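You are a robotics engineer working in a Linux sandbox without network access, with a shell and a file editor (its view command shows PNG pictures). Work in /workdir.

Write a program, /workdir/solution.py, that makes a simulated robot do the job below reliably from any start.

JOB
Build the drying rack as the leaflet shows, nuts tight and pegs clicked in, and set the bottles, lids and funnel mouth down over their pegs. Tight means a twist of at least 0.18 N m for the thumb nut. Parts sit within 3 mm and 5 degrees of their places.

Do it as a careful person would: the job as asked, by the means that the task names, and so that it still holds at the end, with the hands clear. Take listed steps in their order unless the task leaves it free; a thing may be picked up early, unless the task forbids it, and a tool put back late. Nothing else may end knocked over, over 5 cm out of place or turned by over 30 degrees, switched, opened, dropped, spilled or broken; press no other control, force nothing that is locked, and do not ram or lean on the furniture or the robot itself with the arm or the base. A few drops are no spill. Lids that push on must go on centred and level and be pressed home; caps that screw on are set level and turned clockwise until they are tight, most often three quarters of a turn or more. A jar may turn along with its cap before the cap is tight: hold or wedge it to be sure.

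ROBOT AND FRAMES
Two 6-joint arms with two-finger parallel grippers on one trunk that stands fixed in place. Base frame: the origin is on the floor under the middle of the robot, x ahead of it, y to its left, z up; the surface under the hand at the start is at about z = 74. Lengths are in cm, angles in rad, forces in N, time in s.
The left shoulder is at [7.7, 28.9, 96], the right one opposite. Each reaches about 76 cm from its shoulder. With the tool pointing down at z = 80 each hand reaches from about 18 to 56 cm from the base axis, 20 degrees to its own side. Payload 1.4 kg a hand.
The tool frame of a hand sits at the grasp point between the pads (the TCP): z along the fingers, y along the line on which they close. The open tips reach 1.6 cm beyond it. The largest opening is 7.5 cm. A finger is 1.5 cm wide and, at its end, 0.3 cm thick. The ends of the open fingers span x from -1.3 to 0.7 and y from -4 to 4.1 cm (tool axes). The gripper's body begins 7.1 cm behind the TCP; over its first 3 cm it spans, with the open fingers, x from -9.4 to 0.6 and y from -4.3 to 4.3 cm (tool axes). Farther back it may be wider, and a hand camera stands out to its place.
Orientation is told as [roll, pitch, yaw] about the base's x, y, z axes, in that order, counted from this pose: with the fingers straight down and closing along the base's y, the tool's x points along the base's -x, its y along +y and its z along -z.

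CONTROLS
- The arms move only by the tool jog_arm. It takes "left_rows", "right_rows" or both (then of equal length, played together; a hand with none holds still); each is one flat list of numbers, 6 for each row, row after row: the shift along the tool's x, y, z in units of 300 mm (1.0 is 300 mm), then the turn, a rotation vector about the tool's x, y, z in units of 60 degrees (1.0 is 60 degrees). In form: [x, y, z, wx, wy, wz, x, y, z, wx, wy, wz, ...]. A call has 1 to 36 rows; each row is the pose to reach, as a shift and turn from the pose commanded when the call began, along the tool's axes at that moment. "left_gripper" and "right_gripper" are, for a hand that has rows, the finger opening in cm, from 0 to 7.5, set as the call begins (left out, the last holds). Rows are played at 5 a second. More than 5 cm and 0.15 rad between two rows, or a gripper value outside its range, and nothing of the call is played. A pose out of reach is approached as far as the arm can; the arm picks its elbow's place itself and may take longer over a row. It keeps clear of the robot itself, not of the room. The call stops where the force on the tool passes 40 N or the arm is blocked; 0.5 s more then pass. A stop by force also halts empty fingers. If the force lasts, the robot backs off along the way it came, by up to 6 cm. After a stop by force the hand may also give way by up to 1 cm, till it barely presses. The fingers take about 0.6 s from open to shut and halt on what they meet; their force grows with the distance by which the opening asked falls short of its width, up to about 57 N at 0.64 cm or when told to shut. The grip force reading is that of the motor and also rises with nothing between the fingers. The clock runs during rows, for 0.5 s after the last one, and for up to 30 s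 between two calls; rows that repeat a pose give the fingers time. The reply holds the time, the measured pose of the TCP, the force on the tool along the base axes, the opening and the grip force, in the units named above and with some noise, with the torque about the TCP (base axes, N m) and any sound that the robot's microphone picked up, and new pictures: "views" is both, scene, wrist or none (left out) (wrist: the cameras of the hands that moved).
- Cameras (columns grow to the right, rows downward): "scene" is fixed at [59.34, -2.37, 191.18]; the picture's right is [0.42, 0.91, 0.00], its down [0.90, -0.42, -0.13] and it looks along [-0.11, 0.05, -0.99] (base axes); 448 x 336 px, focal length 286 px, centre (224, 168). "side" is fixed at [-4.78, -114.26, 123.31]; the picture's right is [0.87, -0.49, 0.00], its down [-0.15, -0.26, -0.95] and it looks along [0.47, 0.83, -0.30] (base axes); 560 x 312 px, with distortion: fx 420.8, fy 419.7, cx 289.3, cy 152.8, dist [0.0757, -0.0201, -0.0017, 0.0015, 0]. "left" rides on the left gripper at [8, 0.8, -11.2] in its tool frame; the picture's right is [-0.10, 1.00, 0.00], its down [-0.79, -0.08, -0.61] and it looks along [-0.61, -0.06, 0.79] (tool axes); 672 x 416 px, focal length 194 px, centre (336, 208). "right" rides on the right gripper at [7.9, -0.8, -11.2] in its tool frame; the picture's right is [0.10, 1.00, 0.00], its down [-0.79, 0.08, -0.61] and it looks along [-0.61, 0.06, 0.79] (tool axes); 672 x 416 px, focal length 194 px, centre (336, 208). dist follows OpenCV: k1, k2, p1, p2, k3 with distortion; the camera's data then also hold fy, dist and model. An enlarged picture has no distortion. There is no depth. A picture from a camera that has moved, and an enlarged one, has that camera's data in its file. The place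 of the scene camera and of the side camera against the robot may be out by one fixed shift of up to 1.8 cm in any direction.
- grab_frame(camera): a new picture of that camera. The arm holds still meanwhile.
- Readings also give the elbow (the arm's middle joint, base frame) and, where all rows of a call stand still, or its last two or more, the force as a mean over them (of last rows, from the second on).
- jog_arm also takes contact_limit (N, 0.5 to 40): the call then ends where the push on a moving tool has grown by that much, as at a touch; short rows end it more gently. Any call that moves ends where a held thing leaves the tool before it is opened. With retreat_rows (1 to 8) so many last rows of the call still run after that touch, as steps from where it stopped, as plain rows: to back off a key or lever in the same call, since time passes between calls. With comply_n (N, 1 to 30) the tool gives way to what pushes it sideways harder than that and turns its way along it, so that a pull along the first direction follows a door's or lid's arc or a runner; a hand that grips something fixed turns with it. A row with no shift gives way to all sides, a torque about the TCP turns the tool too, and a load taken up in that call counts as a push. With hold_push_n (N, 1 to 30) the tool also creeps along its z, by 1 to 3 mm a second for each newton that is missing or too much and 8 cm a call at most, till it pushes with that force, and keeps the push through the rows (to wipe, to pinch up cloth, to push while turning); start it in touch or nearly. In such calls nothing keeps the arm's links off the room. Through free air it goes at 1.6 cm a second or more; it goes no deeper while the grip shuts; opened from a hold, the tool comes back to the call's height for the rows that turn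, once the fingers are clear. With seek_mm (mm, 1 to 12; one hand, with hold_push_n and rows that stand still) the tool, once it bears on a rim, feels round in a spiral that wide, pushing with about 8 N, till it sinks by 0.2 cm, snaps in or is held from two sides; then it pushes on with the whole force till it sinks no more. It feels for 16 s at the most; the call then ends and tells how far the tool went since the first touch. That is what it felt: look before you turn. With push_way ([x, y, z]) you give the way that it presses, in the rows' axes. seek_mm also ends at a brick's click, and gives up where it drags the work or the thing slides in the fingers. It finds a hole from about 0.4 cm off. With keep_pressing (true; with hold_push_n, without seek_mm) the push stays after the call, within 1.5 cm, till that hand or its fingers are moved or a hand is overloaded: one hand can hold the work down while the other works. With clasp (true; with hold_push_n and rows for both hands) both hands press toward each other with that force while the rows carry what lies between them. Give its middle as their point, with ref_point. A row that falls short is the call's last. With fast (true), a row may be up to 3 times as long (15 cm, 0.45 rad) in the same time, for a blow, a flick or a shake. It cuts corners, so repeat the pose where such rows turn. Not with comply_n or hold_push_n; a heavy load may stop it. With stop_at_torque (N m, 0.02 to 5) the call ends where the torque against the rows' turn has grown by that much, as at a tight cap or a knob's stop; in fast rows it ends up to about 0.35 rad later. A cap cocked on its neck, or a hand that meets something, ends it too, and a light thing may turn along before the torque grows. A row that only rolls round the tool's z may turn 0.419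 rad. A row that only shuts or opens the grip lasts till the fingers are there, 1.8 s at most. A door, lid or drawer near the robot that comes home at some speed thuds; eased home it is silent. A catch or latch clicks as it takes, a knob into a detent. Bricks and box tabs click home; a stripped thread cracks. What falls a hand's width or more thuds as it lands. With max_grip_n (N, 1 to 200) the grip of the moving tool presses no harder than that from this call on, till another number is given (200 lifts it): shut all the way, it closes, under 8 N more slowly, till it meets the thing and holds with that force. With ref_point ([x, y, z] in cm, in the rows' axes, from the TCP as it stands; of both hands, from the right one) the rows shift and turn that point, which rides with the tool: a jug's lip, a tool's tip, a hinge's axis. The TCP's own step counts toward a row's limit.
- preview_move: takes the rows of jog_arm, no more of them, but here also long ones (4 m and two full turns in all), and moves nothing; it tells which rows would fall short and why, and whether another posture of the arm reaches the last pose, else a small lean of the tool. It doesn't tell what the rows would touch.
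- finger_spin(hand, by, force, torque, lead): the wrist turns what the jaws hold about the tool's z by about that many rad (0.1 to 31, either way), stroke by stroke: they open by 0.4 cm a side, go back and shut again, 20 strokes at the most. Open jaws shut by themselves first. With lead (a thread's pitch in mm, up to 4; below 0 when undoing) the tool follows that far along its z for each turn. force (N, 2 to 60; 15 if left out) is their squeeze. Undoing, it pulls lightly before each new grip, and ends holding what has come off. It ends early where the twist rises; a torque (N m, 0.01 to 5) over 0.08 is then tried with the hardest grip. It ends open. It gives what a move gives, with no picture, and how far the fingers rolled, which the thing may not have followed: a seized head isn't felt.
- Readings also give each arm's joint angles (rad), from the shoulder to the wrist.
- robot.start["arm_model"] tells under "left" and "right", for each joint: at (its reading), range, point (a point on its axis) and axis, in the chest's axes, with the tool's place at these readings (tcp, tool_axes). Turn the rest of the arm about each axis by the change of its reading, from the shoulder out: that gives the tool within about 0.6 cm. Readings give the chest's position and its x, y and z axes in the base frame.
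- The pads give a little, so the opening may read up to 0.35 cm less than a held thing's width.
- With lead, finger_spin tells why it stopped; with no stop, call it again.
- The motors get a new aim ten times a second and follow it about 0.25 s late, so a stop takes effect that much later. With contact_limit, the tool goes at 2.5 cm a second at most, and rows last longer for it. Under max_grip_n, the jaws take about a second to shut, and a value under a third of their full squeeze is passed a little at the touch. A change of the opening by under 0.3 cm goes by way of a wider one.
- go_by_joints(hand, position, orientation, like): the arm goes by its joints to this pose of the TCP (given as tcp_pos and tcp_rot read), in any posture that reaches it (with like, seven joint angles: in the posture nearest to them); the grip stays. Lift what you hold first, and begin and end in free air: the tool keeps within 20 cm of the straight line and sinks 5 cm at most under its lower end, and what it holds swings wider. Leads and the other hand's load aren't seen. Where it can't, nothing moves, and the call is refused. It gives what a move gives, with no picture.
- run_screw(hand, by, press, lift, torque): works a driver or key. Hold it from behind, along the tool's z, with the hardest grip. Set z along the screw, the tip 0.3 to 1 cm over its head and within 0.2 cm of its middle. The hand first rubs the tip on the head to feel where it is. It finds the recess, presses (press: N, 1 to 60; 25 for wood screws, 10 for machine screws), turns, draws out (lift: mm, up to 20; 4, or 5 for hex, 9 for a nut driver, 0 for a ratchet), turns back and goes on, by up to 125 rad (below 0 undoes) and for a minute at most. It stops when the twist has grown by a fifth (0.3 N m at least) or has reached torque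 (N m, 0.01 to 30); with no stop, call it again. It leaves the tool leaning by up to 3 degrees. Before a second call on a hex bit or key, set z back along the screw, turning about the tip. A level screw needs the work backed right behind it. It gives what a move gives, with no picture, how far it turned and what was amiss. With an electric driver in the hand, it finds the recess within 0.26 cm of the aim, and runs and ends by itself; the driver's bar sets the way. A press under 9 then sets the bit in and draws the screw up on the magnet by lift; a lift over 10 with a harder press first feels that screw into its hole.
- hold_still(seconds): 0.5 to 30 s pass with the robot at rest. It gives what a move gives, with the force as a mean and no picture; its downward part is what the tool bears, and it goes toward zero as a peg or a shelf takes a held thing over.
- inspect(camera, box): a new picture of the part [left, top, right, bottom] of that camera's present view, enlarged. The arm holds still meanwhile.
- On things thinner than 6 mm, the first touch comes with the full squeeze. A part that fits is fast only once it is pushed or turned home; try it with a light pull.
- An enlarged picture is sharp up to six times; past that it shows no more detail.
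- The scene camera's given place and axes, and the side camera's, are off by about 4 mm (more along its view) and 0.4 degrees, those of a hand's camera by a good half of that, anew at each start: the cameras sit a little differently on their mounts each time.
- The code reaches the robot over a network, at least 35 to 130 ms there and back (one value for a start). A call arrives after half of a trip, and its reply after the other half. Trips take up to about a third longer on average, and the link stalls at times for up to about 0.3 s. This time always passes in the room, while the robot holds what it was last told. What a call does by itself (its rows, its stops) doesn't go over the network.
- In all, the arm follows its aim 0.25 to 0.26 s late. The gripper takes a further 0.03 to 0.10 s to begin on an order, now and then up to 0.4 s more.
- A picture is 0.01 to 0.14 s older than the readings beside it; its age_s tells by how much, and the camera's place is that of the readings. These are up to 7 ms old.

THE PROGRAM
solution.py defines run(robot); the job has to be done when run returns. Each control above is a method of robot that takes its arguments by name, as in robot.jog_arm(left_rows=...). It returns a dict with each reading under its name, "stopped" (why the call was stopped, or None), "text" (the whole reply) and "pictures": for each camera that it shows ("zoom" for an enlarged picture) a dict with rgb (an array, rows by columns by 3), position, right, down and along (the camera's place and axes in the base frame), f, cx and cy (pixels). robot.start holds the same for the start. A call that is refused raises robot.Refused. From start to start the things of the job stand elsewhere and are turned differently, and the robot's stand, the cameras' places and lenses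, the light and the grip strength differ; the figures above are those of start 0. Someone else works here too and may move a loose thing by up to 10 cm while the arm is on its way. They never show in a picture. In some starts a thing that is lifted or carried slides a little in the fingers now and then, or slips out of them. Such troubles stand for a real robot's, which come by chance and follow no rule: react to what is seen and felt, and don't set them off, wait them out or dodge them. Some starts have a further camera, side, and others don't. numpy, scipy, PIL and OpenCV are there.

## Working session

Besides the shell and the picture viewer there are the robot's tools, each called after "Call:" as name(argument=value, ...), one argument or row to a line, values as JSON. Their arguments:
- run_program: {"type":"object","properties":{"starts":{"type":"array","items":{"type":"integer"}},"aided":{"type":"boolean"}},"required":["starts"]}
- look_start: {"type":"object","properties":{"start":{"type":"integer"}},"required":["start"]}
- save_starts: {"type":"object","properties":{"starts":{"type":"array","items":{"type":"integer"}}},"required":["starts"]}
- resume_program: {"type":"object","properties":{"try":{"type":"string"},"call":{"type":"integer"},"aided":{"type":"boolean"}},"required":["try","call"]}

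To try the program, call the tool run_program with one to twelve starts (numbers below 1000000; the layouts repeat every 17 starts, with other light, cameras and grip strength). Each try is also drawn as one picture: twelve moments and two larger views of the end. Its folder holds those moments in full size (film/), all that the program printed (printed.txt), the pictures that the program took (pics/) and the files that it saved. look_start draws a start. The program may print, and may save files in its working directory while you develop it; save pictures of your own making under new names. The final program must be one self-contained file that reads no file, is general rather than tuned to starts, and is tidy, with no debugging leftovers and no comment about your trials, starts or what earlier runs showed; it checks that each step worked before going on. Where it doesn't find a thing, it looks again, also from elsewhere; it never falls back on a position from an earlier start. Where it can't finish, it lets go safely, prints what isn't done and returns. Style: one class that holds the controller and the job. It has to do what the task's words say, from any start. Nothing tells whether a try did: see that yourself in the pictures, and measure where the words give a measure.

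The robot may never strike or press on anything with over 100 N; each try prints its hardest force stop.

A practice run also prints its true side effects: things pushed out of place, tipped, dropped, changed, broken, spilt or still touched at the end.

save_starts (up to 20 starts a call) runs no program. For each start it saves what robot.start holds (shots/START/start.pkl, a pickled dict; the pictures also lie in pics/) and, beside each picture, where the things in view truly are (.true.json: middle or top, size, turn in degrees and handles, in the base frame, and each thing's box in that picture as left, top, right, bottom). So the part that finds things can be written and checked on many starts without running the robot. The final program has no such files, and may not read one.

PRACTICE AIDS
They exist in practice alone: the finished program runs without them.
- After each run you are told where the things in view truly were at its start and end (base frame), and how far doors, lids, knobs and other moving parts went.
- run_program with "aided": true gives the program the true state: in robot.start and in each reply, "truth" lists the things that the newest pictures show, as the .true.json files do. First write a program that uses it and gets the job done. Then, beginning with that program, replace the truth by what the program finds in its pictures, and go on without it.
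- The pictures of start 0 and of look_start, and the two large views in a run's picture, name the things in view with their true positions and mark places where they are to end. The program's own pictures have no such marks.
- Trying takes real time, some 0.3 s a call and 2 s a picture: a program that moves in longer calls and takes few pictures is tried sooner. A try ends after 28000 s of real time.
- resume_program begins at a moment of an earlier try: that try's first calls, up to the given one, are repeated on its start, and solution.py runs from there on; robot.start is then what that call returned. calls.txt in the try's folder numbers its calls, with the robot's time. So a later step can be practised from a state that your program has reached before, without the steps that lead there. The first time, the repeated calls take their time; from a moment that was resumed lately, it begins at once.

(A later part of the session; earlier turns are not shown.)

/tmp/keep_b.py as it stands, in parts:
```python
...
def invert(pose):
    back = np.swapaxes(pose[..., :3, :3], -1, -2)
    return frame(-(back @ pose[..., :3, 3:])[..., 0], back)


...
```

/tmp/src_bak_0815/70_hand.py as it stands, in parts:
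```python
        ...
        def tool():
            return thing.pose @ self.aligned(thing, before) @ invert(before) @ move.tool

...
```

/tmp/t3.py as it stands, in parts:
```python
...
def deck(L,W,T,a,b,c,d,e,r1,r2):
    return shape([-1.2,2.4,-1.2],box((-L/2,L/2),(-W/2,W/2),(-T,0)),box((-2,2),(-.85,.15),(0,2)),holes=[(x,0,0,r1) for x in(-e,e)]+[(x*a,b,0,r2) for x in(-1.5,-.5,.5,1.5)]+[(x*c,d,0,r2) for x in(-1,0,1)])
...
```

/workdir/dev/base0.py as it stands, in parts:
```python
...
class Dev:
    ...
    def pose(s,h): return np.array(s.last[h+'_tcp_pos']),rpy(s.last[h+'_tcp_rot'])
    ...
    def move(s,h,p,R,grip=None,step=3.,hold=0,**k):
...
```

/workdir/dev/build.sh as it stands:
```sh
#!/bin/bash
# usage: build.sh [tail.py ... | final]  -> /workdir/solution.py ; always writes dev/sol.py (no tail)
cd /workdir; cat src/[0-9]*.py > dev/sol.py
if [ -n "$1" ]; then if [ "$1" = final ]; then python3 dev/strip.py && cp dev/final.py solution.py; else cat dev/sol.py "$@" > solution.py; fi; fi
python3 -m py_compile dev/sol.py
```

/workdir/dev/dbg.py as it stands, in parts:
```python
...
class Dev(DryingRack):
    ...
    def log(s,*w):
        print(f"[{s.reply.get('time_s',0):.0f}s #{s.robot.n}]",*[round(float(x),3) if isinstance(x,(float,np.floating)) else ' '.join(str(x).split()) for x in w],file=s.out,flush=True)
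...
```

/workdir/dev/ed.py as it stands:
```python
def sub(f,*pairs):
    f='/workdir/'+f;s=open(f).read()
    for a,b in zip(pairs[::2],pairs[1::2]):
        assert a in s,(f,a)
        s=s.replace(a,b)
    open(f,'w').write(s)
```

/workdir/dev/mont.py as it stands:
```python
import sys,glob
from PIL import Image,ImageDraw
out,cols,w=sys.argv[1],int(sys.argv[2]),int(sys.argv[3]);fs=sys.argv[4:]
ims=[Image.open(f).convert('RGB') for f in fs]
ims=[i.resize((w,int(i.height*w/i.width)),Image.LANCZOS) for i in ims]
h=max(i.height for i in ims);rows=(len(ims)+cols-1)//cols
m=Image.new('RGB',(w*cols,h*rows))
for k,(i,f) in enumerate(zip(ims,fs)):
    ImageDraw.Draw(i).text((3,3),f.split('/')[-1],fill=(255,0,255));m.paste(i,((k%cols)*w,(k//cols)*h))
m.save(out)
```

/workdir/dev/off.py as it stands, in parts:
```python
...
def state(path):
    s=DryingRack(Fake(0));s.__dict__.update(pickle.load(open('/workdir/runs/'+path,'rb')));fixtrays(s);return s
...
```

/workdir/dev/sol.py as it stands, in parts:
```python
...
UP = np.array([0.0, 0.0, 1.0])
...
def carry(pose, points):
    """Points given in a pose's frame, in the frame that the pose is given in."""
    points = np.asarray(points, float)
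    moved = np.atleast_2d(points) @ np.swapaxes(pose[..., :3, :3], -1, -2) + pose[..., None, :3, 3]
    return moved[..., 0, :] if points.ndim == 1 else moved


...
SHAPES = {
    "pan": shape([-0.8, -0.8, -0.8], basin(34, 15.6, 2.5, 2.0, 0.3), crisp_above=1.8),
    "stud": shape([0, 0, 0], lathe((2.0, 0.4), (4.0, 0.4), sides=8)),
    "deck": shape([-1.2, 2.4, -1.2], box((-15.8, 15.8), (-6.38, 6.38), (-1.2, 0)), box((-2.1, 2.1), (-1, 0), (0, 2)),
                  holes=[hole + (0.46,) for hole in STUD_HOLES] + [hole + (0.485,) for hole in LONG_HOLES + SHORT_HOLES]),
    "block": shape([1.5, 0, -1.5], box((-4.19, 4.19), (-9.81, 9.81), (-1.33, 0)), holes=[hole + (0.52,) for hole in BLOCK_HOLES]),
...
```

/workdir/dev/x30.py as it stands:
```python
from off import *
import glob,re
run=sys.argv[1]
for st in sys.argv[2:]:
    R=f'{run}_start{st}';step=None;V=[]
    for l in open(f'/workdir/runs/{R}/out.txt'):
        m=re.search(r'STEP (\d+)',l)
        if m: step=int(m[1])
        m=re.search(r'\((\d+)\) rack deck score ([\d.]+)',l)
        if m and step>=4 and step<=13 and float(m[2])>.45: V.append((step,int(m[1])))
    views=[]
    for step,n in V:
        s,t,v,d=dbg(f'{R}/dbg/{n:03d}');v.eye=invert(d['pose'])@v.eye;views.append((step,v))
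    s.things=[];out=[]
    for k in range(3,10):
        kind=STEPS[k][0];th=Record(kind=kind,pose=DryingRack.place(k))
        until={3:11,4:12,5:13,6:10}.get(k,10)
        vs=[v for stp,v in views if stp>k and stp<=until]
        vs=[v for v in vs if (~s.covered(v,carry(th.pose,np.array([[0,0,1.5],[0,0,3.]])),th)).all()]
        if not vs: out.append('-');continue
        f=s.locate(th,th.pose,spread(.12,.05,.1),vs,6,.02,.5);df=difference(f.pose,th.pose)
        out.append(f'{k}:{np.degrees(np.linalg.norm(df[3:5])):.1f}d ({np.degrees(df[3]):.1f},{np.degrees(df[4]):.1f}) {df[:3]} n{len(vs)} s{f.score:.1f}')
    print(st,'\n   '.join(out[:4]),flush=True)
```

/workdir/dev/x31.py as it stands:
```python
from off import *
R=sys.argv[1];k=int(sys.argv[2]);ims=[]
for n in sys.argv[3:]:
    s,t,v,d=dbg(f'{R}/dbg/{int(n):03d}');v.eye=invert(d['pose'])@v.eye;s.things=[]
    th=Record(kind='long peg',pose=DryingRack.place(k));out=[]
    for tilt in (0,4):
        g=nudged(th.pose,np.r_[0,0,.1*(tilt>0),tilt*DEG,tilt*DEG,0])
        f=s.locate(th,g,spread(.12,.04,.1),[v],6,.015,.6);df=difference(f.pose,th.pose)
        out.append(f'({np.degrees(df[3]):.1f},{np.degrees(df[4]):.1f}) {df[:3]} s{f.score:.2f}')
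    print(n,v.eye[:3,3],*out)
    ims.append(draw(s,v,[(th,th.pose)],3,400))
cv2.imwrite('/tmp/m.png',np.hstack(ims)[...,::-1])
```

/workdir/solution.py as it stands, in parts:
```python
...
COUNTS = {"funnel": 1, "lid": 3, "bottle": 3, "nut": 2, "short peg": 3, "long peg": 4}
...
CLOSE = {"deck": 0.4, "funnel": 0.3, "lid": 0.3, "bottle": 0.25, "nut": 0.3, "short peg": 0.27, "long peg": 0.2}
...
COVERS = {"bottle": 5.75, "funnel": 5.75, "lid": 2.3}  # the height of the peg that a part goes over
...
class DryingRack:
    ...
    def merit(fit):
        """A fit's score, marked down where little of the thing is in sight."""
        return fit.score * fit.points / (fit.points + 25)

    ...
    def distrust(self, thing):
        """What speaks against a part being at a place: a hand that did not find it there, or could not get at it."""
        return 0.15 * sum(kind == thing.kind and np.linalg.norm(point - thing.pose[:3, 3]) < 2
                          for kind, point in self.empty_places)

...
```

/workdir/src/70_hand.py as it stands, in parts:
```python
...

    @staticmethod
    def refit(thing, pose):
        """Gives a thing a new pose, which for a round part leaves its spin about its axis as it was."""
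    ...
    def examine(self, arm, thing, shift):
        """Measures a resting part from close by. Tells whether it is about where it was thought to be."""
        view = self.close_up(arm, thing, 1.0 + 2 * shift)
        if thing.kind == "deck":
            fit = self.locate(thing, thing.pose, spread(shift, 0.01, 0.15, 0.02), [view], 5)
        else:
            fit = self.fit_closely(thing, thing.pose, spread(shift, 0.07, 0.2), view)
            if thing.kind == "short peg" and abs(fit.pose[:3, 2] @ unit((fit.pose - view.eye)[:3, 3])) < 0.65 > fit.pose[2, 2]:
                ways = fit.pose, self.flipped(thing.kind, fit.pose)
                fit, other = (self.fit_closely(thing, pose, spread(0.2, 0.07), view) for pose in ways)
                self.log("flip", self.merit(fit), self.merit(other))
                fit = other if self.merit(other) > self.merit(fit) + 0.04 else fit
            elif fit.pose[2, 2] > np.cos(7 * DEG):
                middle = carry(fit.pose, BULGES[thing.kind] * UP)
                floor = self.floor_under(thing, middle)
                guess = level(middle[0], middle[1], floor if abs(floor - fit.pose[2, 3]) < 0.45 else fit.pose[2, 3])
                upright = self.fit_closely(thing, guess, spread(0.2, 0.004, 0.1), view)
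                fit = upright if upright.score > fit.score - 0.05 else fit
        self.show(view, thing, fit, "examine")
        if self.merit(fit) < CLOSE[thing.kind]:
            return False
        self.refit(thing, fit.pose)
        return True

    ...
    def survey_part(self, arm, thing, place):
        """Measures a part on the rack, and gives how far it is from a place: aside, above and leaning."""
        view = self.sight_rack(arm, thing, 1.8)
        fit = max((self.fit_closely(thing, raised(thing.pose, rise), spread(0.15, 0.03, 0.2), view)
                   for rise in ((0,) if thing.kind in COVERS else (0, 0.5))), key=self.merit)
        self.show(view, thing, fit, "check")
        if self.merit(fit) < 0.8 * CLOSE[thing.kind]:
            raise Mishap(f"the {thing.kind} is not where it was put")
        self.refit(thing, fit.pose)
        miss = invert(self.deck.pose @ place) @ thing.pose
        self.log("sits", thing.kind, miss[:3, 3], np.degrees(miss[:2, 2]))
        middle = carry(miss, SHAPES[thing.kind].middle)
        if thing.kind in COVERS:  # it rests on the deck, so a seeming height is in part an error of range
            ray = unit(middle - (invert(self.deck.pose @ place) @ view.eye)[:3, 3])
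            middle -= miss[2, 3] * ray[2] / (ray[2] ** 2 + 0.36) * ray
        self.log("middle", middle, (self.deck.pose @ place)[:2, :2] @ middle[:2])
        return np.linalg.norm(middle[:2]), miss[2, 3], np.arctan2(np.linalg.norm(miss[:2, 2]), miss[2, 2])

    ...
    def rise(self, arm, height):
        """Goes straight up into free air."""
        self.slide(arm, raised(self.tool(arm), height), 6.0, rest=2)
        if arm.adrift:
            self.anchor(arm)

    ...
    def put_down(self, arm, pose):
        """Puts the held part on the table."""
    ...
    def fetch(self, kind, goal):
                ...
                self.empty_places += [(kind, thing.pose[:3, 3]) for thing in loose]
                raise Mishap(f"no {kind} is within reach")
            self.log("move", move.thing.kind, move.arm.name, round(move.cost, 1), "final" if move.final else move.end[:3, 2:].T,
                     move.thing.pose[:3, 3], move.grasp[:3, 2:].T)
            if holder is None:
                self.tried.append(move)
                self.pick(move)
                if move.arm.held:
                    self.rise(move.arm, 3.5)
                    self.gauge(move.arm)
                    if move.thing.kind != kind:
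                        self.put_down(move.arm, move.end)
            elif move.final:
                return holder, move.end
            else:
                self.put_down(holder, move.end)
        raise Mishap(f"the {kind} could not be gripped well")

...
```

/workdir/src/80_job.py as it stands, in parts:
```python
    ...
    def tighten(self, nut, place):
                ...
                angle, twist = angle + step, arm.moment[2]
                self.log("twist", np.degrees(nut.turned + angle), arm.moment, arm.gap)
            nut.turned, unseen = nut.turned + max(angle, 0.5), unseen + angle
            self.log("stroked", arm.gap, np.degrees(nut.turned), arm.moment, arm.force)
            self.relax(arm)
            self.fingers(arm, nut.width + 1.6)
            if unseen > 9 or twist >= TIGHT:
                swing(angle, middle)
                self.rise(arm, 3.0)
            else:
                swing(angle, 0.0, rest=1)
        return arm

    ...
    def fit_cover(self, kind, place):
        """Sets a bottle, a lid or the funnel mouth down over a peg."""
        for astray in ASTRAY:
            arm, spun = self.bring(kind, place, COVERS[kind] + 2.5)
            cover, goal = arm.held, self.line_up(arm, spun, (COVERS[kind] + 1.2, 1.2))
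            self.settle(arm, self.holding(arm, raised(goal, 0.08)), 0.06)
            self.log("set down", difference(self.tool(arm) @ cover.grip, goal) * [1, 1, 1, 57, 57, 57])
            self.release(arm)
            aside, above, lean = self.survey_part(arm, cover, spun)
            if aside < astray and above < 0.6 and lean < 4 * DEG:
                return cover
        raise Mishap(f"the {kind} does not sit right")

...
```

```bash
cd /workdir && python3 - <<'E'
import sys;sys.path.insert(0,'dev')
from ed import sub
sub('src/70_hand.py','''    @staticmethod
    def height_over(''','''    def lift(self, arm):
        """Raises the held part. One that is over a peg rises till it is off it, or it would bend the peg on its way."""
        place = (self.tool(arm) @ arm.held.grip)[:3, 3]
        pegs = [thing for thing in self.things if "peg" in thing.kind and thing.state == "placed"]
        ways = [carry(peg.pose, SHAPES[peg.kind].length * UP) - place for peg in pegs]
        self.rise(arm, max([3.5] + [way[2] + 1.5 for way in ways if np.linalg.norm(way[:2]) < 2.2]))

    @staticmethod
    def height_over(''','''                    self.rise(move.arm, 3.5)
''','''                    self.lift(move.arm)
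''')
sub('src/80_job.py','''                    self.rise(arm, 3.0)
                    self.put_down(arm, thing.home)''','''                    self.lift(arm)
                    self.put_down(arm, thing.home)''')
E
awk '/STEP 9/{f=1} /STEP 10/{f=0} f' runs/051_start68/out.txt | grep -v 'True \[\| False \[\|still there\|~\|travel\|trim\|again\|SAVED\|held \|shut\|at grasp' | cut -c1-175 | head -70
```

```text
[1218s #654] STEP 9 short peg
[1218s #654] move short peg right 15.6 [[-0.71 0.71 0. ] [38.16 -4.16 74.95]] [ 68.28 -10.64 75.08] [[-0.68 -0.71 0.19] [ 0.78 0.74 1.42]]
[1229s #656] flip 0.265 0.189
[1229s #656] (83) examine short peg score 0.36 72 moved [-0.33 -0.08 -0.05 0.03 1.86 -4.98]
[1229s #656] MISHAP the short peg is not where it was
[1277s #703] unsteady [0.04 0.2 0.06]
[1303s #728] STEP 9 short peg
[1303s #728] move short peg right 16.2 [[-0.71 0.71 0. ] [37.66 -4.41 74.95]] [ 68.19 -10.64 75.15] [[-0.68 -0.71 0.19] [ 0.78 0.74 1.42]]
[1330s #730] flip 0.268 0.174
[1330s #730] (84) examine short peg score 0.36 74 moved [-0.2 -0.07 -0.14 0.38 -2.6 -3.6 ]
[1330s #730] MISHAP the short peg is not where it was
[1405s #800] STEP 9 short peg
[1405s #800] move short peg right 16.3 [[-0.71 0.71 0. ] [37.66 -4.41 74.95]] [ 68.24 -10.61 75.07] [[-0.68 -0.71 0.19] [ 0.78 0.74 1.42]]
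[1437s #802] flip 0.27 0.188
[1437s #802] (85) examine short peg score 0.36 73 moved [-0.3 -0.14 -0.06 -1.04 -0.04 -4.31]
[1437s #802] MISHAP no short peg is within reach
[1511s #872] STEP 9 short peg
[1511s #872] move short peg right 17.5 [[-0.71 0.71 0. ] [37.66 -4.41 74.95]] [ 68.25 -10.62 75.14] [[-0.68 -0.71 0.19] [ 0.78 0.74 1.42]]
[1542s #874] flip 0.345 0.245
[1542s #874] (86) examine short peg score 0.45 78 moved [-0.06 -0.06 -0.22 3.57 -2.07 2.05]
[1546s #877] flip 0.299 0.239
[1546s #877] (87) examine short peg score 0.4 74 moved [-0.02 0.09 -0.02 0.2 -1.03 1.05]
[1554s #883] (88) gauge short peg score 0.46 62 moved [ 0.15 0.11 0.1 3.06 -11.08 -1.05]
[1554s #883] move short peg right 9.0 [[-0.71 0.71 0. ] [37.66 -4.41 74.95]] [ 68.26 -10.57 78.09] [[-0.68 -0.72 0.16] [ 0.93 0.59 1.31]]
[1565s #885] (89) gauge short peg score 0.59 60 moved [ 0. 0.02 -0. -0.68 -0.3 -0.5 ]
[1569s #887] set down [ 0.01 0.02 0.03 0.05 0.07 -0.16]
[1574s #891] move short peg right 3.3 final [37.66 -4.41 74.95] [[ 0.87 0. -0.5 ] [-1.03 0. 3.62]]
[1580s #893] unsteady [-0.06 0.13 0.11]
[1581s #895] flip 0.017 0.016
[1581s #895] (90) examine short peg score 0.02 90 moved [ 0.1 0.12 0.01 0.29 0.39 -0.76]
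[1581s #895] MISHAP the short peg is not where it was
[1627s #939] unsteady [-0.14 -0.15 -0.03]
[1647s #961] unsteady [-0.12 0.12 0.07]
[1657s #970] STEP 9 short peg
[1657s #970] move short peg right 3.5 final [38.93 -2.72 75.06] [[ 0.87 0. -0.5 ] [-1.03 0. 3.62]]
[1682s #973] flip 0.379 0.221
[1682s #973] (91) examine short peg score 0.51 75 moved [-0.08 0.07 -0.33 -4.66 -4.25 0.6 ]
[1682s #973] move short peg left 8.6 [[-0.71 0.71 0. ] [37.66 -4.41 74.95]] [38.85 -2.65 74.73] [[-1. 0. -0. ] [ 1.3 0. 1.45]]
[1703s #977] flip 0.35 0.31
[1703s #977] (92) examine short peg score 0.45 85 moved [ 0.23 -0.17 0.17 2.9 0.75 0.47]
[1706s #980] flip 0.349 0.288
[1706s #980] (93) examine short peg score 0.45 85 moved [-0.09 0.06 -0.03 2.1 0.7 -1.5 ]
[1716s #987] (94) gauge short peg score 0.49 53 moved [ 0.07 -0.16 0.11 -0.75 -0.44 -0.07]
[1716s #987] move short peg left 6.4 [[-0.71 0.71 0. ] [37.66 -4.41 74.95]] [38.94 -2.77 78.35] [[-1. -0. 0.02] [ 1.28 0.01 1.67]]
[1726s #989] (95) gauge short peg score 0.5 54 moved [ 0.01 -0.01 -0.03 0.22 0.25 -0.03]
[1730s #991] set down [-0.12 0.02 -0.12 0.26 0.34 -0.16]
[1736s #995] move short peg right 4.1 final [37.66 -4.41 74.95] [[ 0.87 0. -0.5 ] [-1.03 0. 3.62]]
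[1750s #999] flip 0.328 0.265
[1750s #999] (96) examine short peg score 0.42 88 moved [-0.61 -0.25 -0.14 1.3 0.11 -0. ]
[1753s #1002] flip 0.342 0.218
[1753s #1002] (97) examine short peg score 0.44 90 moved [ 0.01 -0.02 -0.12 1.22 -2.63 0.07]
[1760s #1007] (98) gauge short peg score 0.54 79 moved [ 0.05 0.08 0.23 -0.17 -0.15 0.6 ]
[1760s #1007] move short peg right 0.2 final [37.07 -4.7 78.24] [[ 0.87 -0. -0.49] [-0.92 0. 3.63]]
[1769s #1010] unsteady [-0.04 -0.17 -0.1 ]
[1770s #1013] (99) rack deck score 0.56 826 moved [-0.12 0.01 -0.12 -0.08 0.06 0.04]
[1770s #1013] (100) gauge short peg score 0.51 80 moved [-0.03 -0.03 -0.01 -0.15 0.49 0.05]
[1770s #1013] miss 3.0 [-0.04 0.06 -0.07 0.29 -0.57 0.05]
[1773s #1016] (101) rack deck score 0.6 741 moved [ 0.05 -0. 0.01 0.11 -0.11 0.04]
[1773s #1016] (102) gauge short peg score 0.54 82 moved [-0.01 -0. 0. -0.04 -0.16 -0.01]
[1773s #1016] miss 1.5 [ 0.13 0.09 0.18 0.13 -0.3 0.09]
[1783s #1018] tapped 0.08 [-0.1 -0.11 0.94 -0.07 -0.01 0.02]
[1784s #1019] pressed 7 0 [ 0.07 0. 1.09 0.29 -0.56 0.03] [-0.02 0.01 -0. ] [0.3 0.1 5.4] 
[1786s #1020] pressed 10 0 [ 0.16 0.07 1.13 0.56 -0.98 0.07] [-0.06 0.01 -0. ] [0.6 0.9 9.3] 
[1787s #1021] pressed 13 0 [ 0.22 0.11 0.99 0.83 -1.43 0.1 ] [-0.14 -0.03 -0. ] [ 0.5 0.4 10.3] 
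[1794s #1022] tapped 0.18 [-0.04 0.01 0.66 0.21 -0.15 0.17]
[1795s #1023] pressed 7 0 [ 0.05 0.05 0.69 0.46 -0.6 0.16] [ 0.01 -0.02 -0. ] [-0.2 0.4 4.8] 
[1796s #1024] pressed 10 0 [ 0.05 0.04 0.56 0.44 -0.68 0.16] [-0.02 -0.05 -0. ] [-0.8 0.5 8. ] 
[1797s #1025] pressed 13 0 [ 0.06 0.02 0.4 0.68 -1.1 0.14] [-0.05 -0.06 -0. ] [-0.7 0.1 9.2] 
[1799s #1026] STOP stopped in row 3 (right hand): the arm was blocked; the commanded pose is now the measured one | ['stops so far: 1', 'stopped in row 3 (right hand): the arm
[1799s #1026] pressed 15 0 [ 0.11 0.09 0.34 1.09 -1.44 0.09] [-0.07 -0.07 -0. ] [ 0.7 -0.2 1. ] 
```

```bash
cd /workdir && grep -B1 -h "is not where it was" runs/051_start{66,67,69}/out.txt | cut -c1-140; awk '/STEP 9/{f=1} /STEP 10/{f=0} f' runs/051_start68/out.txt | grep -E "pressed|STOP" | tail -9 | cut -c1-150; grep -A9 "def merit" src/*.py | cut -d- -f2- ; python3 dev/mont.py /tmp/m.png 3 560 runs/051_start68/dbg/{083,090,091}.jpg
```

```text
[1163s #633] (80) examine short peg score 0.01 78 moved [ 0.01 0.01 -0.11 0.35 0.1 26.6 ]
[1163s #633] MISHAP the short peg is not where it was
--
[487s #275] (24) examine nut score 0.35 74 moved [ 0.26 -0.04 -0.61 0.52 -0.6 0.97]
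[487s #275] MISHAP the nut is not where it was
--
[1538s #922] (140) rack deck score 0.28 81 moved [-0.25 1.31 0.07 0.4 -0.29 0.46]
[1538s #922] MISHAP the rack is not where it was
--
[111s #75] (2) examine deck score 0.07 72 moved [ 0.17 -0.2 0.08 0.06 -0.44 -0.93]
[111s #75] MISHAP the deck is not where it was
[1797s #1025] pressed 13 0 [ 0.06 0.02 0.4 0.68 -1.1 0.14] [-0.05 -0.06 -0. ] [-0.7 0.1 9.2] 
[1799s #1026] STOP stopped in row 3 (right hand): the arm was blocked; the commanded pose is now the measured one | ['stops so far: 1', 'stopped in ro
[1799s #1026] pressed 15 0 [ 0.11 0.09 0.34 1.09 -1.44 0.09] [-0.07 -0.07 -0. ] [ 0.7 -0.2 1. ] 
[1801s #1027] STOP stopped in row 5 (right hand): the arm was blocked; the commanded pose is now the measured one | ['stops so far: 2', 'stopped in ro
[1801s #1027] pressed 15 -0.4 [-0.07 -0.08 0.29 1.45 -1.96 -0.06] [-0.29 -0.23 -0. ] [0.4 0. 0.9] 
[1803s #1028] STOP stopped in row 5 (right hand): the arm was blocked; the commanded pose is now the measured one | ['stops so far: 3', 'stopped in ro
[1803s #1028] pressed 15 0.4 [ 0.2 0.15 -0.06 0.83 -0.97 0.06] [-0.09 -0.08 -0. ] [ 0.4 -0.2 1.6] heard: snap
[1805s #1029] STOP stopped in row 5 (right hand): the arm was blocked; the commanded pose is now the measured one | ['stops so far: 4', 'stopped in ro
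[1805s #1029] pressed 19 0 [ 0.11 0.1 -0.05 1.72 -2.27 0.11] [-0.19 -0.15 0. ] [1.1 0.9 1.1] heard: snap
src/50_find.py:    def merit(fit):
        """A fit's score, marked down where little of the thing is in sight."""
        return fit.score * fit.points / (fit.points + 25)

    @staticmethod
    def flipped(kind, pose):
        """A part end for end in the same place."""
        return pose @ frame(SHAPES[kind].length * UP, turn([np.pi, 0, 0]))

    def polish(self, thing, fit, floors, views):
```

View /tmp/m.png

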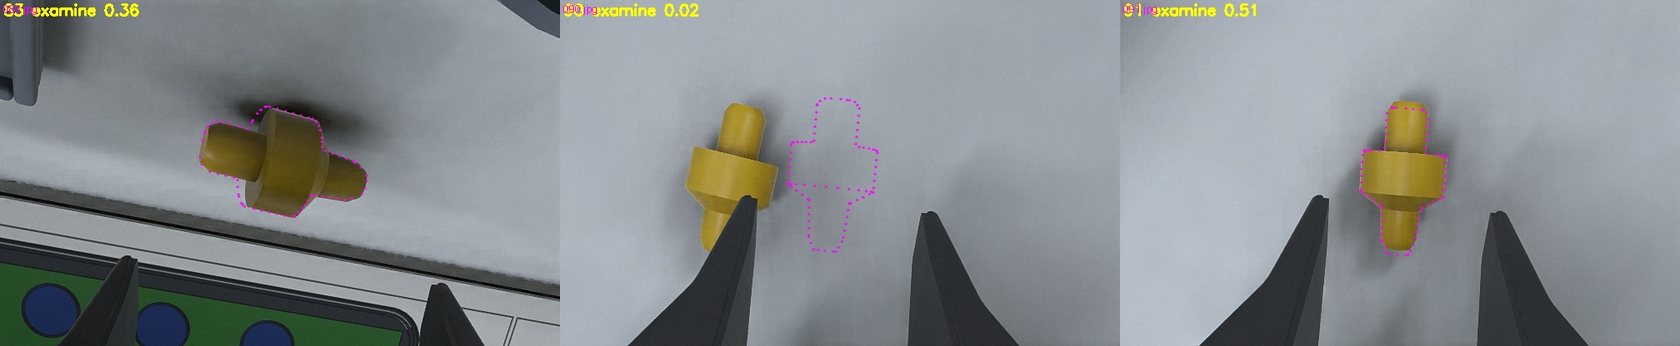

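```bash
cd /workdir && awk '/STEP 0/{f=1} /STEP 1 /{f=0} f' runs/051_start69/out.txt | grep -v 'True \[\| False \[\|still there\|~\|travel\|trim\|SAVED\|held \|shut\|at grasp' | cut -c1-150 | head -75; grep -A12 "def distrust" src/50_find.py
```

```text
[70s #70] STEP 0 deck
[106s #73] (1) pan pan score 0.91 74 moved [-0.08 0.28 0.05 0.32 0.07 -0.2 ]
[106s #73] move deck left 0.8 final [45.97 23.35 75.82] [[ 0.5 0. -0.87] [-0.44 -0.5 2.31]]
[111s #75] (2) examine deck score 0.07 72 moved [ 0.17 -0.2 0.08 0.06 -0.44 -0.93]
[111s #75] MISHAP the deck is not where it was
[180s #145] again pan 0.689 [ 0.1 -0.37 -0.1 -0. 0. 0. ]
[180s #145] again deck 0.009 [-0.05 -0.08 0.01 0. -0. 0.02]
[180s #145] search deck 0.78
[180s #145] again block 0.615 [-0.05 0.02 0.12 0. 0. -0. ]
[180s #145] STEP 0 deck
[209s #148] (3) pan pan score 0.86 80 moved [-0.08 0.03 0.1 0.36 0.01 -0.22]
[209s #148] move deck left 1.2 final [47.09 29.04 75.88] [[ 0.71 0. -0.71] [-0.81 -0.5 1.84]]
[214s #150] (4) examine deck score 0.82 92 moved [ 0.09 0.03 -0.18 0.29 0.16 0.04]
[217s #153] (5) examine deck score 0.78 71 moved [ 0.03 -0.02 0.02 0.17 -0.04 -0.33]
[224s #159] (6) gauge deck score 0.79 71 moved [ 0.04 0.09 -0.06 -0.18 -0.05 -0.18]
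[224s #159] move deck left 0.4 final [46.46 29.19 78.32] [[ 0.71 0. -0.71] [-0.84 -0.64 1.86]]
[224s #160] (7) pan pan score 0.88 72 moved [-0.18 0.1 0.71 -0.04 -0. 0.31]
[230s #162] (8) gauge deck score 0.74 71 moved [ 0. 0.01 0.01 0.03 -0.08 -0.12]
[235s #167] (9) gauge deck score 0.73 72 moved [ 0. 0.01 0.01 0.02 -0.09 -0.08]
[244s #169] tapped 0.08 [-0.08 0.43 1.86 1.49 0.1 0.5 ]
[244s #170] (10) gauge deck score 0.75 73 moved [ 0.01 -0. -0.01 0.32 -0.15 0.01]
[244s #170] found at [48.06 -3.01] -89.956 [48.12 -3.44] -90.47
[244s #170] ends [1.4 2.3]
[244s #171] (11) gauge deck score 0.75 73 moved [-0. -0. -0. 0.01 0. -0. ]
[250s #176] (12) gauge deck score 0.75 73 moved [ 0. 0.01 0.01 0.07 -0.13 -0.05]
[259s #178] tapped 0.08 [-0.13 0.46 1.79 1.51 0.12 0.4 ]
[259s #179] (13) gauge deck score 0.73 74 moved [-0. 0.01 -0.01 0.6 -0.07 0.01]
[259s #179] found at [47.99 -2.97] -89.458 [48.12 -3.44] -90.47
[259s #179] ends [1.25 2.31]
[259s #180] (14) gauge deck score 0.73 74 moved [-0. -0. -0. 0.01 0.02 0.01]
[264s #185] (15) gauge deck score 0.7 75 moved [ 0. 0. 0. 0.03 -0.02 -0.04]
[274s #187] tapped 0.08 [-0.23 0.16 1.85 -0.33 0.69 -0.16]
[274s #188] (16) gauge deck score 0.72 72 moved [-0. -0.03 0.01 -1.03 -0.07 0.06]
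[274s #188] found at [47.89 -3.31] -91.17 [48.12 -3.44] -90.47
[274s #188] ends [2.2 1.51]
[274s #189] (17) gauge deck score 0.72 72 moved [-0. -0.01 -0. -0.02 0.01 0. ]
[280s #194] (18) gauge deck score 0.74 72 moved [ 0.01 0.01 0.01 -0.01 -0.07 -0.03]
[289s #196] tapped 0.08 [-0.36 0.24 1.62 0.85 0.43 0.08]
[289s #197] (19) gauge deck score 0.71 78 moved [-0. 0.04 -0.02 1.97 0.06 -0.02]
[289s #197] found at [47.77 -3.15] -89.208 [48.12 -3.44] -90.47
[289s #197] ends [0.9 2.31]
[289s #198] (20) gauge deck score 0.7 79 moved [-0. 0.01 0.01 0.05 -0.07 -0.08]
[294s #203] (21) gauge deck score 0.68 79 moved [ 0. 0.02 0.02 0.05 -0.14 -0.05]
[304s #205] tapped 0.08 [-0.47 0.07 1.59 -0.53 1.36 -0.4 ]
[304s #206] (22) gauge deck score 0.73 73 moved [ 0. -0.05 0.01 -1.91 0.11 0.14]
[304s #206] found at [47.66 -3.42] -91.925 [48.12 -3.44] -90.47
[304s #206] ends [2.22 0.98]
[304s #206] MISHAP the deck did not find its studs
[312s #209] (23) gauge deck score 0.78 71 moved [-0. 0.02 -0.02 -0.22 0.01 0.14]
[315s #211] set down [ 0.04 -0.09 -0.07 -0.4 0.03 0.04]
[390s #283] again pan 0.707 [ 0.05 0.02 -0.12 0. 0. 0.01]
[390s #283] again deck 0.553 [-0.09 -0.11 0.14 -0.01 -0. 0. ]
[390s #283] search deck 0.782
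[390s #283] again block 0.575 [ 0.03 -0. -0.1 -0. 0. 0. ]
[390s #283] STEP 0 deck
[409s #286] (24) pan pan score 0.91 75 moved [-0.08 0.29 0.15 0.21 0.07 -0.38]
[409s #286] move deck left 1.6 final [47.12 28.94 75.86] [[ 0.5 0. -0.87] [-0.44 -0.5 2.31]]
[414s #288] (25) examine deck score 0.8 75 moved [ 0.08 -0.02 -0.09 -0.07 -0.02 -0.05]
[417s #291] (26) examine deck score 0.86 87 moved [ 0.07 0.01 -0.05 -0.06 -0.06 -0.03]
[427s #299] (27) gauge deck score 0.89 92 moved [-0.23 0.12 -0.06 0.08 0.56 0.19]
[427s #299] move deck left 0.3 final [46.54 29.07 78.65] [[ 0.51 0. -0.86] [-0.24 -0.63 2.3 ]]
[427s #300] (28) pan pan score 0.88 72 moved [-0.16 -0.19 0.71 -0.12 -0.01 0.22]
[433s #302] (29) gauge deck score 0.87 90 moved [-0. 0.01 -0. -0.02 0.04 -0.01]
[436s #305] (30) gauge deck score 0.87 90 moved [ 0. 0. 0. 0. -0.04 0.02]
[445s #307] tapped 0.08 [-0.07 0.08 0.38 0.47 0.19 0.2 ]
[445s #308] (31) gauge deck score 0.87 89 moved [ 0. 0. 0.01 -0.04 0.03 0.03]
[445s #308] found at [48.02 -3.06] -90.242 [48.09 -3.14] -90.471
[445s #308] ends [0.28 0.5 ]
[448s #310] down [-0.08 -0.09 0.01 -0.2 0.02 0.05]
[454s #315] seated [(np.float64(0.76), 149), (np.float64(0.9), 56)] [-0.08 -0.14 2.83 -0. 0. 0. ]
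    def distrust(self, thing):
        """What speaks against a part being at a place: a hand that did not find it there, or could not get at it."""
        return 0.15 * sum(kind == thing.kind and np.linalg.norm(point - thing.pose[:3, 3]) < 2
                          for kind, point in self.empty_places)

    def missing(self, kind):
        return COUNTS[kind] - sum(thing.kind == kind for thing in self.things)

    def find_parts(self, kind, views, overviews):
        """Adds the parts of a kind that are not yet known to the known things."""
        tops, doubtful = self.relief()[0], []
        for overview, usual in itertools.product(overviews, (True, False)):
            for place in self.seeds(kind, overview)[:30 if usual else 16]:
```

```bash
cd /workdir && grep -E "^\[16(8[0-9]|9[0-3])s" runs/051_start61/out.txt | cut -c1-260; grep -h "miss 6.95\|miss 3.5" runs/051_start*/out.txt | sed 's/\[ */[/g' | awk '{gsub(/\[/,"",$5); if ($7>0.45||$7<-0.6||$5>0.5||$5<-0.5||$6>0.5||$6<-0.5) print}' | cut -c1-100; cd dev; ./py x31.py 051_start61 5 132 134 141 150
```

```text
[1680s #961] ~ right 6.0 2 [ 0.3 -0.28 -0.09 0.47 -0.59 0.15 0.03 -11.14 -1.65 12.78 -0.02 0.02 -0. 0. -0. 0. 0. -0. -0.03 0.06 -0.01 0.09 0.02 -0.1 -8.51 6.63 64.52 -28.93 7.16 -4.29] [ 0. -1. -1. 1. 1. 0.]
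[1680s #962] held [0.46 0.43 0.42 0.37 0.02 0.02]
[1680s #962] (140) gauge bottle score 0.6 76 moved [-0.16 0.16 -0.06 -0.05 0.51 1.57]
[1680s #962] move bottle right 1.9 final [ 44.22 -32.75 80.48] [[-0.7 -0.01 -0.71] [ 0.52 0.02 5.24]]
[1680s #962] travel right 9 2.0
[1687s #963] ~ right 20.0 4 [ 0.04 0.14 -0.89 0.3 0.26 0.17 28.66 59.55 -117. 88.27 35.75 118.83 -0. 0. 0. 0. 0. -0. -0.03 0.08 0. 0.12 0.02 -0.1 19.85 66.46 -52.4 58.87 43.5 114.38] [ 1. 1. -1. 1. 1. 1.]
[1689s #964] ~ right 6.0 3 [ -0.02 -0.47 -1.18 0.79 0.24 -0.06 0.21 0.41 1.53 -2.4 0.26 0.18 -0. 0. 0. 0. 0. -0. -0.02 0.09 0.06 0.15 0.04 -0.08 20.02 66.73 -49.98 56.17 43.5 114.4 ] [ 1. 1. 1. -1. 1. 1.]
[1689s #966] (141) rack deck score 0.68 412 moved [ 0.2 0.06 0.3 -0.42 -0.53 0.22]
[1689s #966] held [0.49 0.49 0.58 0.23 0.02 0.06]
[1689s #966] (142) gauge bottle score 0.65 76 moved [-0. -0.05 -0.03 -0.55 0.06 0.18]
[1689s #966] miss 6.95 [ 0.48 0.27 1.46 0.66 -1.39 0.31]
[1693s #967] ~ right 6.0 3 [ -0.01 -0.2 0.06 -0.43 0.15 0.21 0.06 3.32 3.7 -8.34 0.2 -0.27 -0. 0. 0. 0. 0. -0. -0.02 0.09 0. 0.09 0.04 -0.08 20.1 70.52 -45.09 47.04 43.46 114.19] [ 1. 1. 1. -1. 1. -1.]
[1693s #969] (143) rack deck score 0.67 435 moved [-0.14 -0.05 -0.17 0.39 0.11 -0.16]
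[1693s #969] held [0.46 0.62 0.61 0.46 0.02 0.05]
[1693s #969] (144) gauge bottle score 0.82 76 moved [-0.03 0.63 -0.08 4.16 0.24 -0.23]
[1693s #969] miss 1.2 [ 0.06 -0.58 0.13 -3.44 -0.49 -0.29]
[1492s #856] miss 6.95 -0.12 0.06 -0.42 1.29 1.09 0.65]
[1646s #940] miss 6.95 -0.34 0.07 -0.16 0.27 0.06 0.55]
[1689s #966] miss 6.95 0.48 0.27 1.46 0.66 -1.39 0.31]
[1733s #994] miss 6.95 -0.36 0.03 -0.12 0.71 -0.15 0.02]
[1828s #1052] miss 3.5 -0.06 0.03 -0.14 0.43 0.39 -0.09]
[1874s #1081] miss 3.5 -0.15 -0.07 -0.28 1.25 2.28 -0.14]
[2015s #1193] miss 3.5 0.17 0.29 0.46 0.97 -1.2 -0.11]
[1321s #752] miss 6.95 -0.07 -0.02 -0.13 -0.27 0.06 0.03]
[1374s #782] miss 6.95 -0.05 0.16 -0.05 -0.75 0.26 0.12]
[1718s #973] miss 6.95 0.42 -0.5 0.54 -1.48 -2.66 -0.08]
[1804s #1025] miss 3.5 -0.11 0.03 0.14 -0.01 0.67 -0.2 ]
[1895s #1083] miss 3.5 0.08 -0.59 0.75 -0.74 -0.67 -0.35]
[1945s #1115] miss 3.5 -0.03 0.37 -0.07 0.54 0.02 0.36]
[1212s #653] miss 6.95 -0.08 0.13 0.01 0.1 0.23 0.2 ]
[1260s #679] miss 6.95 -0.08 -0.09 -0.2 0.63 1.86 -0.06]
[1365s #728] miss 6.95 -0.32 -0.07 0.02 -0.69 0.88 0.04]
[1585s #858] miss 3.5 -0.11 -0.06 -0.02 -0.55 -0.76 -0.17]
[1220s #687] miss 6.95 -0.38 -0.31 -0.19 -0.21 0.64 0.26]
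[1545s #855] miss 6.95 0.03 -0.6 0.24 -1.02 -0.08 -0.2 ]
[1695s #938] miss 6.95 -0.14 -0.49 0. -0.47 -0.91 -0.28]
[1745s #965] miss 3.5 -0.08 0.13 -0.11 -0.43 0.11 0.01]
[1788s #990] miss 3.5 -0.08 -0.36 -0.09 0.42 0.9 0.03]
[1203s #653] miss 6.95 -0.17 -0.07 -0.01 -0.1 0.06 0.49]
[1573s #827] miss 6.95 -0.13 -0.25 0.01 -1.45 -0.1 -0.2 ]
[1741s #933] miss 3.5 -0.16 0.03 -0.02 -0.05 0.86 0.11]
[1550s #849] miss 6.95 -0.13 0.11 0.02 -0.63 -0.66 0.36]
[1597s #877] miss 6.95 -0.23 -0.17 -0.3 -0.23 -0.18 0.57]
[1656s #911] miss 6.95 -0.04 -0.07 -0.23 -0.14 2.46 -0.07]
[1696s #938] miss 6.95 -0.27 0.1 -0.07 0.1 -0.41 0.1 ]
[1745s #968] miss 6.95 -0.17 0.05 -0.08 0.66 1.19 0.43]
[1969s #1093] miss 3.5 -0.01 -0.09 0.03 1.75 -2.03 -0.04]
[1294s #764] miss 6.95 -0.2 0.12 -0.23 0.55 0.31 0.37]
[1408s #843] miss 6.95 -0.12 -0.01 -0. 0.19 2.93 -0.09]
[1839s #1124] miss 3.5 -0.32 0.06 -0.03 -0.3 1.23 -0.3 ]
[1852s #1057] miss 6.95 -0.04 -0.12 0.1 0.19 -0.21 0.06]
[1933s #1111] miss 6.95 -0.09 -0.01 -0.12 -0.25 0.08 -0.04]
[2028s #1172] miss 6.95 -0.17 0.05 0.27 0.73 0.3 0.09]
[2157s #1257] miss 3.5 0.28 -0.1 0.67 -0.36 -0.43 -0.01]
[1830s #1089] miss 6.95 -0.3 0.15 0.16 -0.32 -0.12 0.22]
[1976s #1180] miss 6.95 -0.14 0.14 -0.17 0.3 0.22 0.41]
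[2068s #1233] miss 6.95 0.36 -0.04 0.49 0.76 -0.58 -0.07]
[2111s #1261] miss 6.95 0.14 -0.07 0.53 -0.11 -0.84 -0.22]
[2234s #1343] miss 3.5 -0.04 -0.07 0.03 -0.44 0.39 0.42]
[1454s #815] miss 6.95 -0.13 -0.55 0.2 -0.21 -0.59 -0.03]
[1883s #1097] miss 3.5 -0.01 -0.05 -0.18 -0.18 -0.34 -0.26]
[1401s #771] miss 6.95 -0.24 -0. -0.21 0.31 0.89 -0.27]
[1583s #881] miss 6.95 -0.1 0.29 0.12 -0.41 -0.78 0.78]
[1627s #907] miss 6.95 -0.07 -0.04 -0.06 -0.31 0.79 0.05]
[1673s #934] miss 6.95 -0.02 -0.2 -0.08 -0.26 0.61 0.02]
[1795s #1005] miss 3.5 -0.14 0.12 0.09 0.19 0.54 0.06]
[1832s #1030] miss 3.5 -0.07 -0.03 -0.11 0.39 0.18 -0.16]
[1401s #725] miss 6.95 0.01 0.08 0.54 -5.6 -8.71 0.29]
[1712s #876] miss 3.5 -0.02 -0.11 -0.15 -0.24 -0.01 -0.11]
[1795s #930] miss 3.5 -0.01 0.04 -0.18 -0.72 0.11 0.08]
132 [ -5.85 -11.47  15.59] (-0.4,0.3) [ 0.01  0.02 -0.01] s0.70 (-0.2,0.2) [-0.    0.    0.01] s0.70
134 [ -5.33 -11.92  10.04] (-0.8,0.9) [-0.03  0.01  0.03] s0.63 (-0.7,0.9) [-0.03  0.    0.04] s0.63
141 [ 5.94  2.85 24.08] (-0.3,0.5) [ 0.01  0.03 -0.  ] s0.01 (4.1,3.8) [-0.01 -0.    0.1 ] s0.01
150 [13.78 -4.61 16.  ] (3.6,4.0) [0.01 0.02 0.08] s0.70 (3.8,4.3) [0.03 0.   0.13] s0.71
```

```bash
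cd /workdir && python3 dev/mont.py /tmp/m.png 3 560 runs/051_start61/dbg/{140,142,144}.jpg; sed -i 's/out\[:4\]/[o.split(" (")[0] for o in out]/; s/\\n   / /' dev/x30.py; cd dev; ./py x30.py 051 62 63 64 65 66 67 68 69 70 72
```

```text
62 3:0.9d 4:0.3d 5:0.3d 6:0.4d - 8:0.7d -
63 3:1.7d 4:0.2d 5:1.8d 6:0.2d 7:1.3d 8:1.5d -
64 3:0.3d 4:0.2d 5:0.2d 6:0.3d 7:2.1d - -
65 3:0.3d 4:0.1d 5:0.2d 6:0.4d - 8:0.3d -
66 3:0.2d 4:0.5d 5:0.6d 6:0.3d - 8:1.1d 9:1.4d
67 3:0.8d 4:0.2d 5:0.1d 6:0.4d 7:2.3d - -
68 3:0.1d 4:0.1d 5:0.0d 6:0.2d 7:0.8d 8:1.4d -
69 3:0.2d 4:0.1d 5:0.2d 6:0.1d 7:1.3d 8:0.8d -
70 3:0.6d 4:0.1d 5:0.5d 6:0.2d 7:1.9d 8:0.9d -
72 3:0.8d 4:1.0d 5:2.2d 6:0.8d 7:1.3d 8:1.7d -
```

View /tmp/m.png

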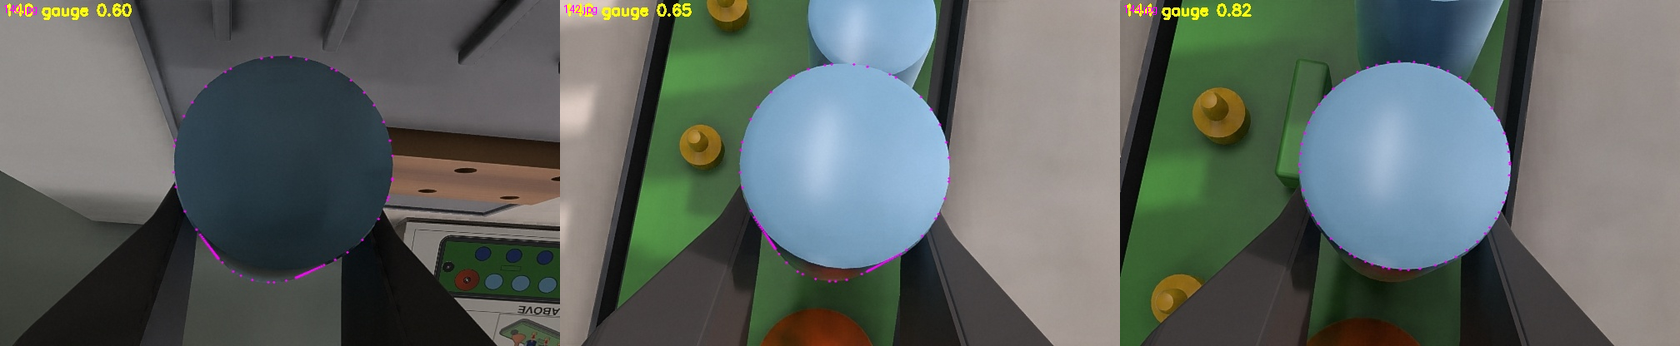

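```bash
cd /workdir && python3 - <<'E'
import sys;sys.path.insert(0,'dev')
from ed import sub
sub('src/70_hand.py','''        if self.merit(fit) < CLOSE[thing.kind]:
            return False
''','''        if self.merit(fit) < CLOSE[thing.kind] * (0.85 if self.distrust(thing) else 1):  # missed here before, yet seen again
            return False
''')
sub('src/80_job.py','(COVERS[kind] + 1.2, 1.2)','(COVERS[kind] + 1.6, 1.2)')
sub('src/70_hand.py','''        self.log("middle", middle, (self.deck.pose @ place)[:2, :2] @ middle[:2])
''','''        self.log("middle", middle, (self.deck.pose @ place)[:2, :2] @ middle[:2])
''')
E
cat > dev/x33.py <<'E'
from off import *
s=state('051_start71/state_13.pkl');s.deck=next(t for t in s.things if t.kind=='deck')
s.rise=lambda arm,h:print('rise',round(h,2))
arm=s.arms['right']
for th in s.things:
    if th.kind in COUNTS and 'peg' not in th.kind:
        arm.held=th;th.grip=invert(s.tool(arm))@th.pose;print(th.kind,th.state,th.pose[:3,3],end=' ');s.lift(arm)
E
dev/build.sh dev/dbg.py && (cd dev && ./py x33.py); dev/build.sh final; wc -l solution.py; grep -n "self.log\|self.show\|self.save\|open(\|pickle" solution.py; sed -n 1,12p solution.py; tail -5 solution.py
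```

```text
funnel placed [55.93  2.8  76.9 ] rise 7.25
lid loose [63.79 61.39 74.03] rise 3.5
lid loose [31.18 36.74 74.  ] rise 3.5
lid loose [44.56 51.25 74.63] rise 3.5
bottle placed [55.89  8.89 76.9 ] rise 7.25
bottle placed [56.08 15.12 76.95] rise 7.2
bottle placed [56.14 21.45 76.94] rise 7.21
nut placed [53.28 26.26 76.79] rise 3.5
nut placed [52.82 -2.1  76.86] rise 3.5
unread fields {'slopes', 'scores', 'places'}
1888 lines; over 130: 0 max 130
1888 solution.py
"""Builds the drying rack with two soft arms and puts the bottles, funnel and lids on it.

Lengths are in cm and angles in rad. Poses are 4 x 4 matrices in the base frame. A round part's
frame has its origin in the end that is to point down, and its z along the part.
"""
import itertools
from collections import Counter
from contextlib import suppress
from types import SimpleNamespace as Record

import cv2
import numpy as np
                break


def run(robot):
    DryingRack(robot).work()
```

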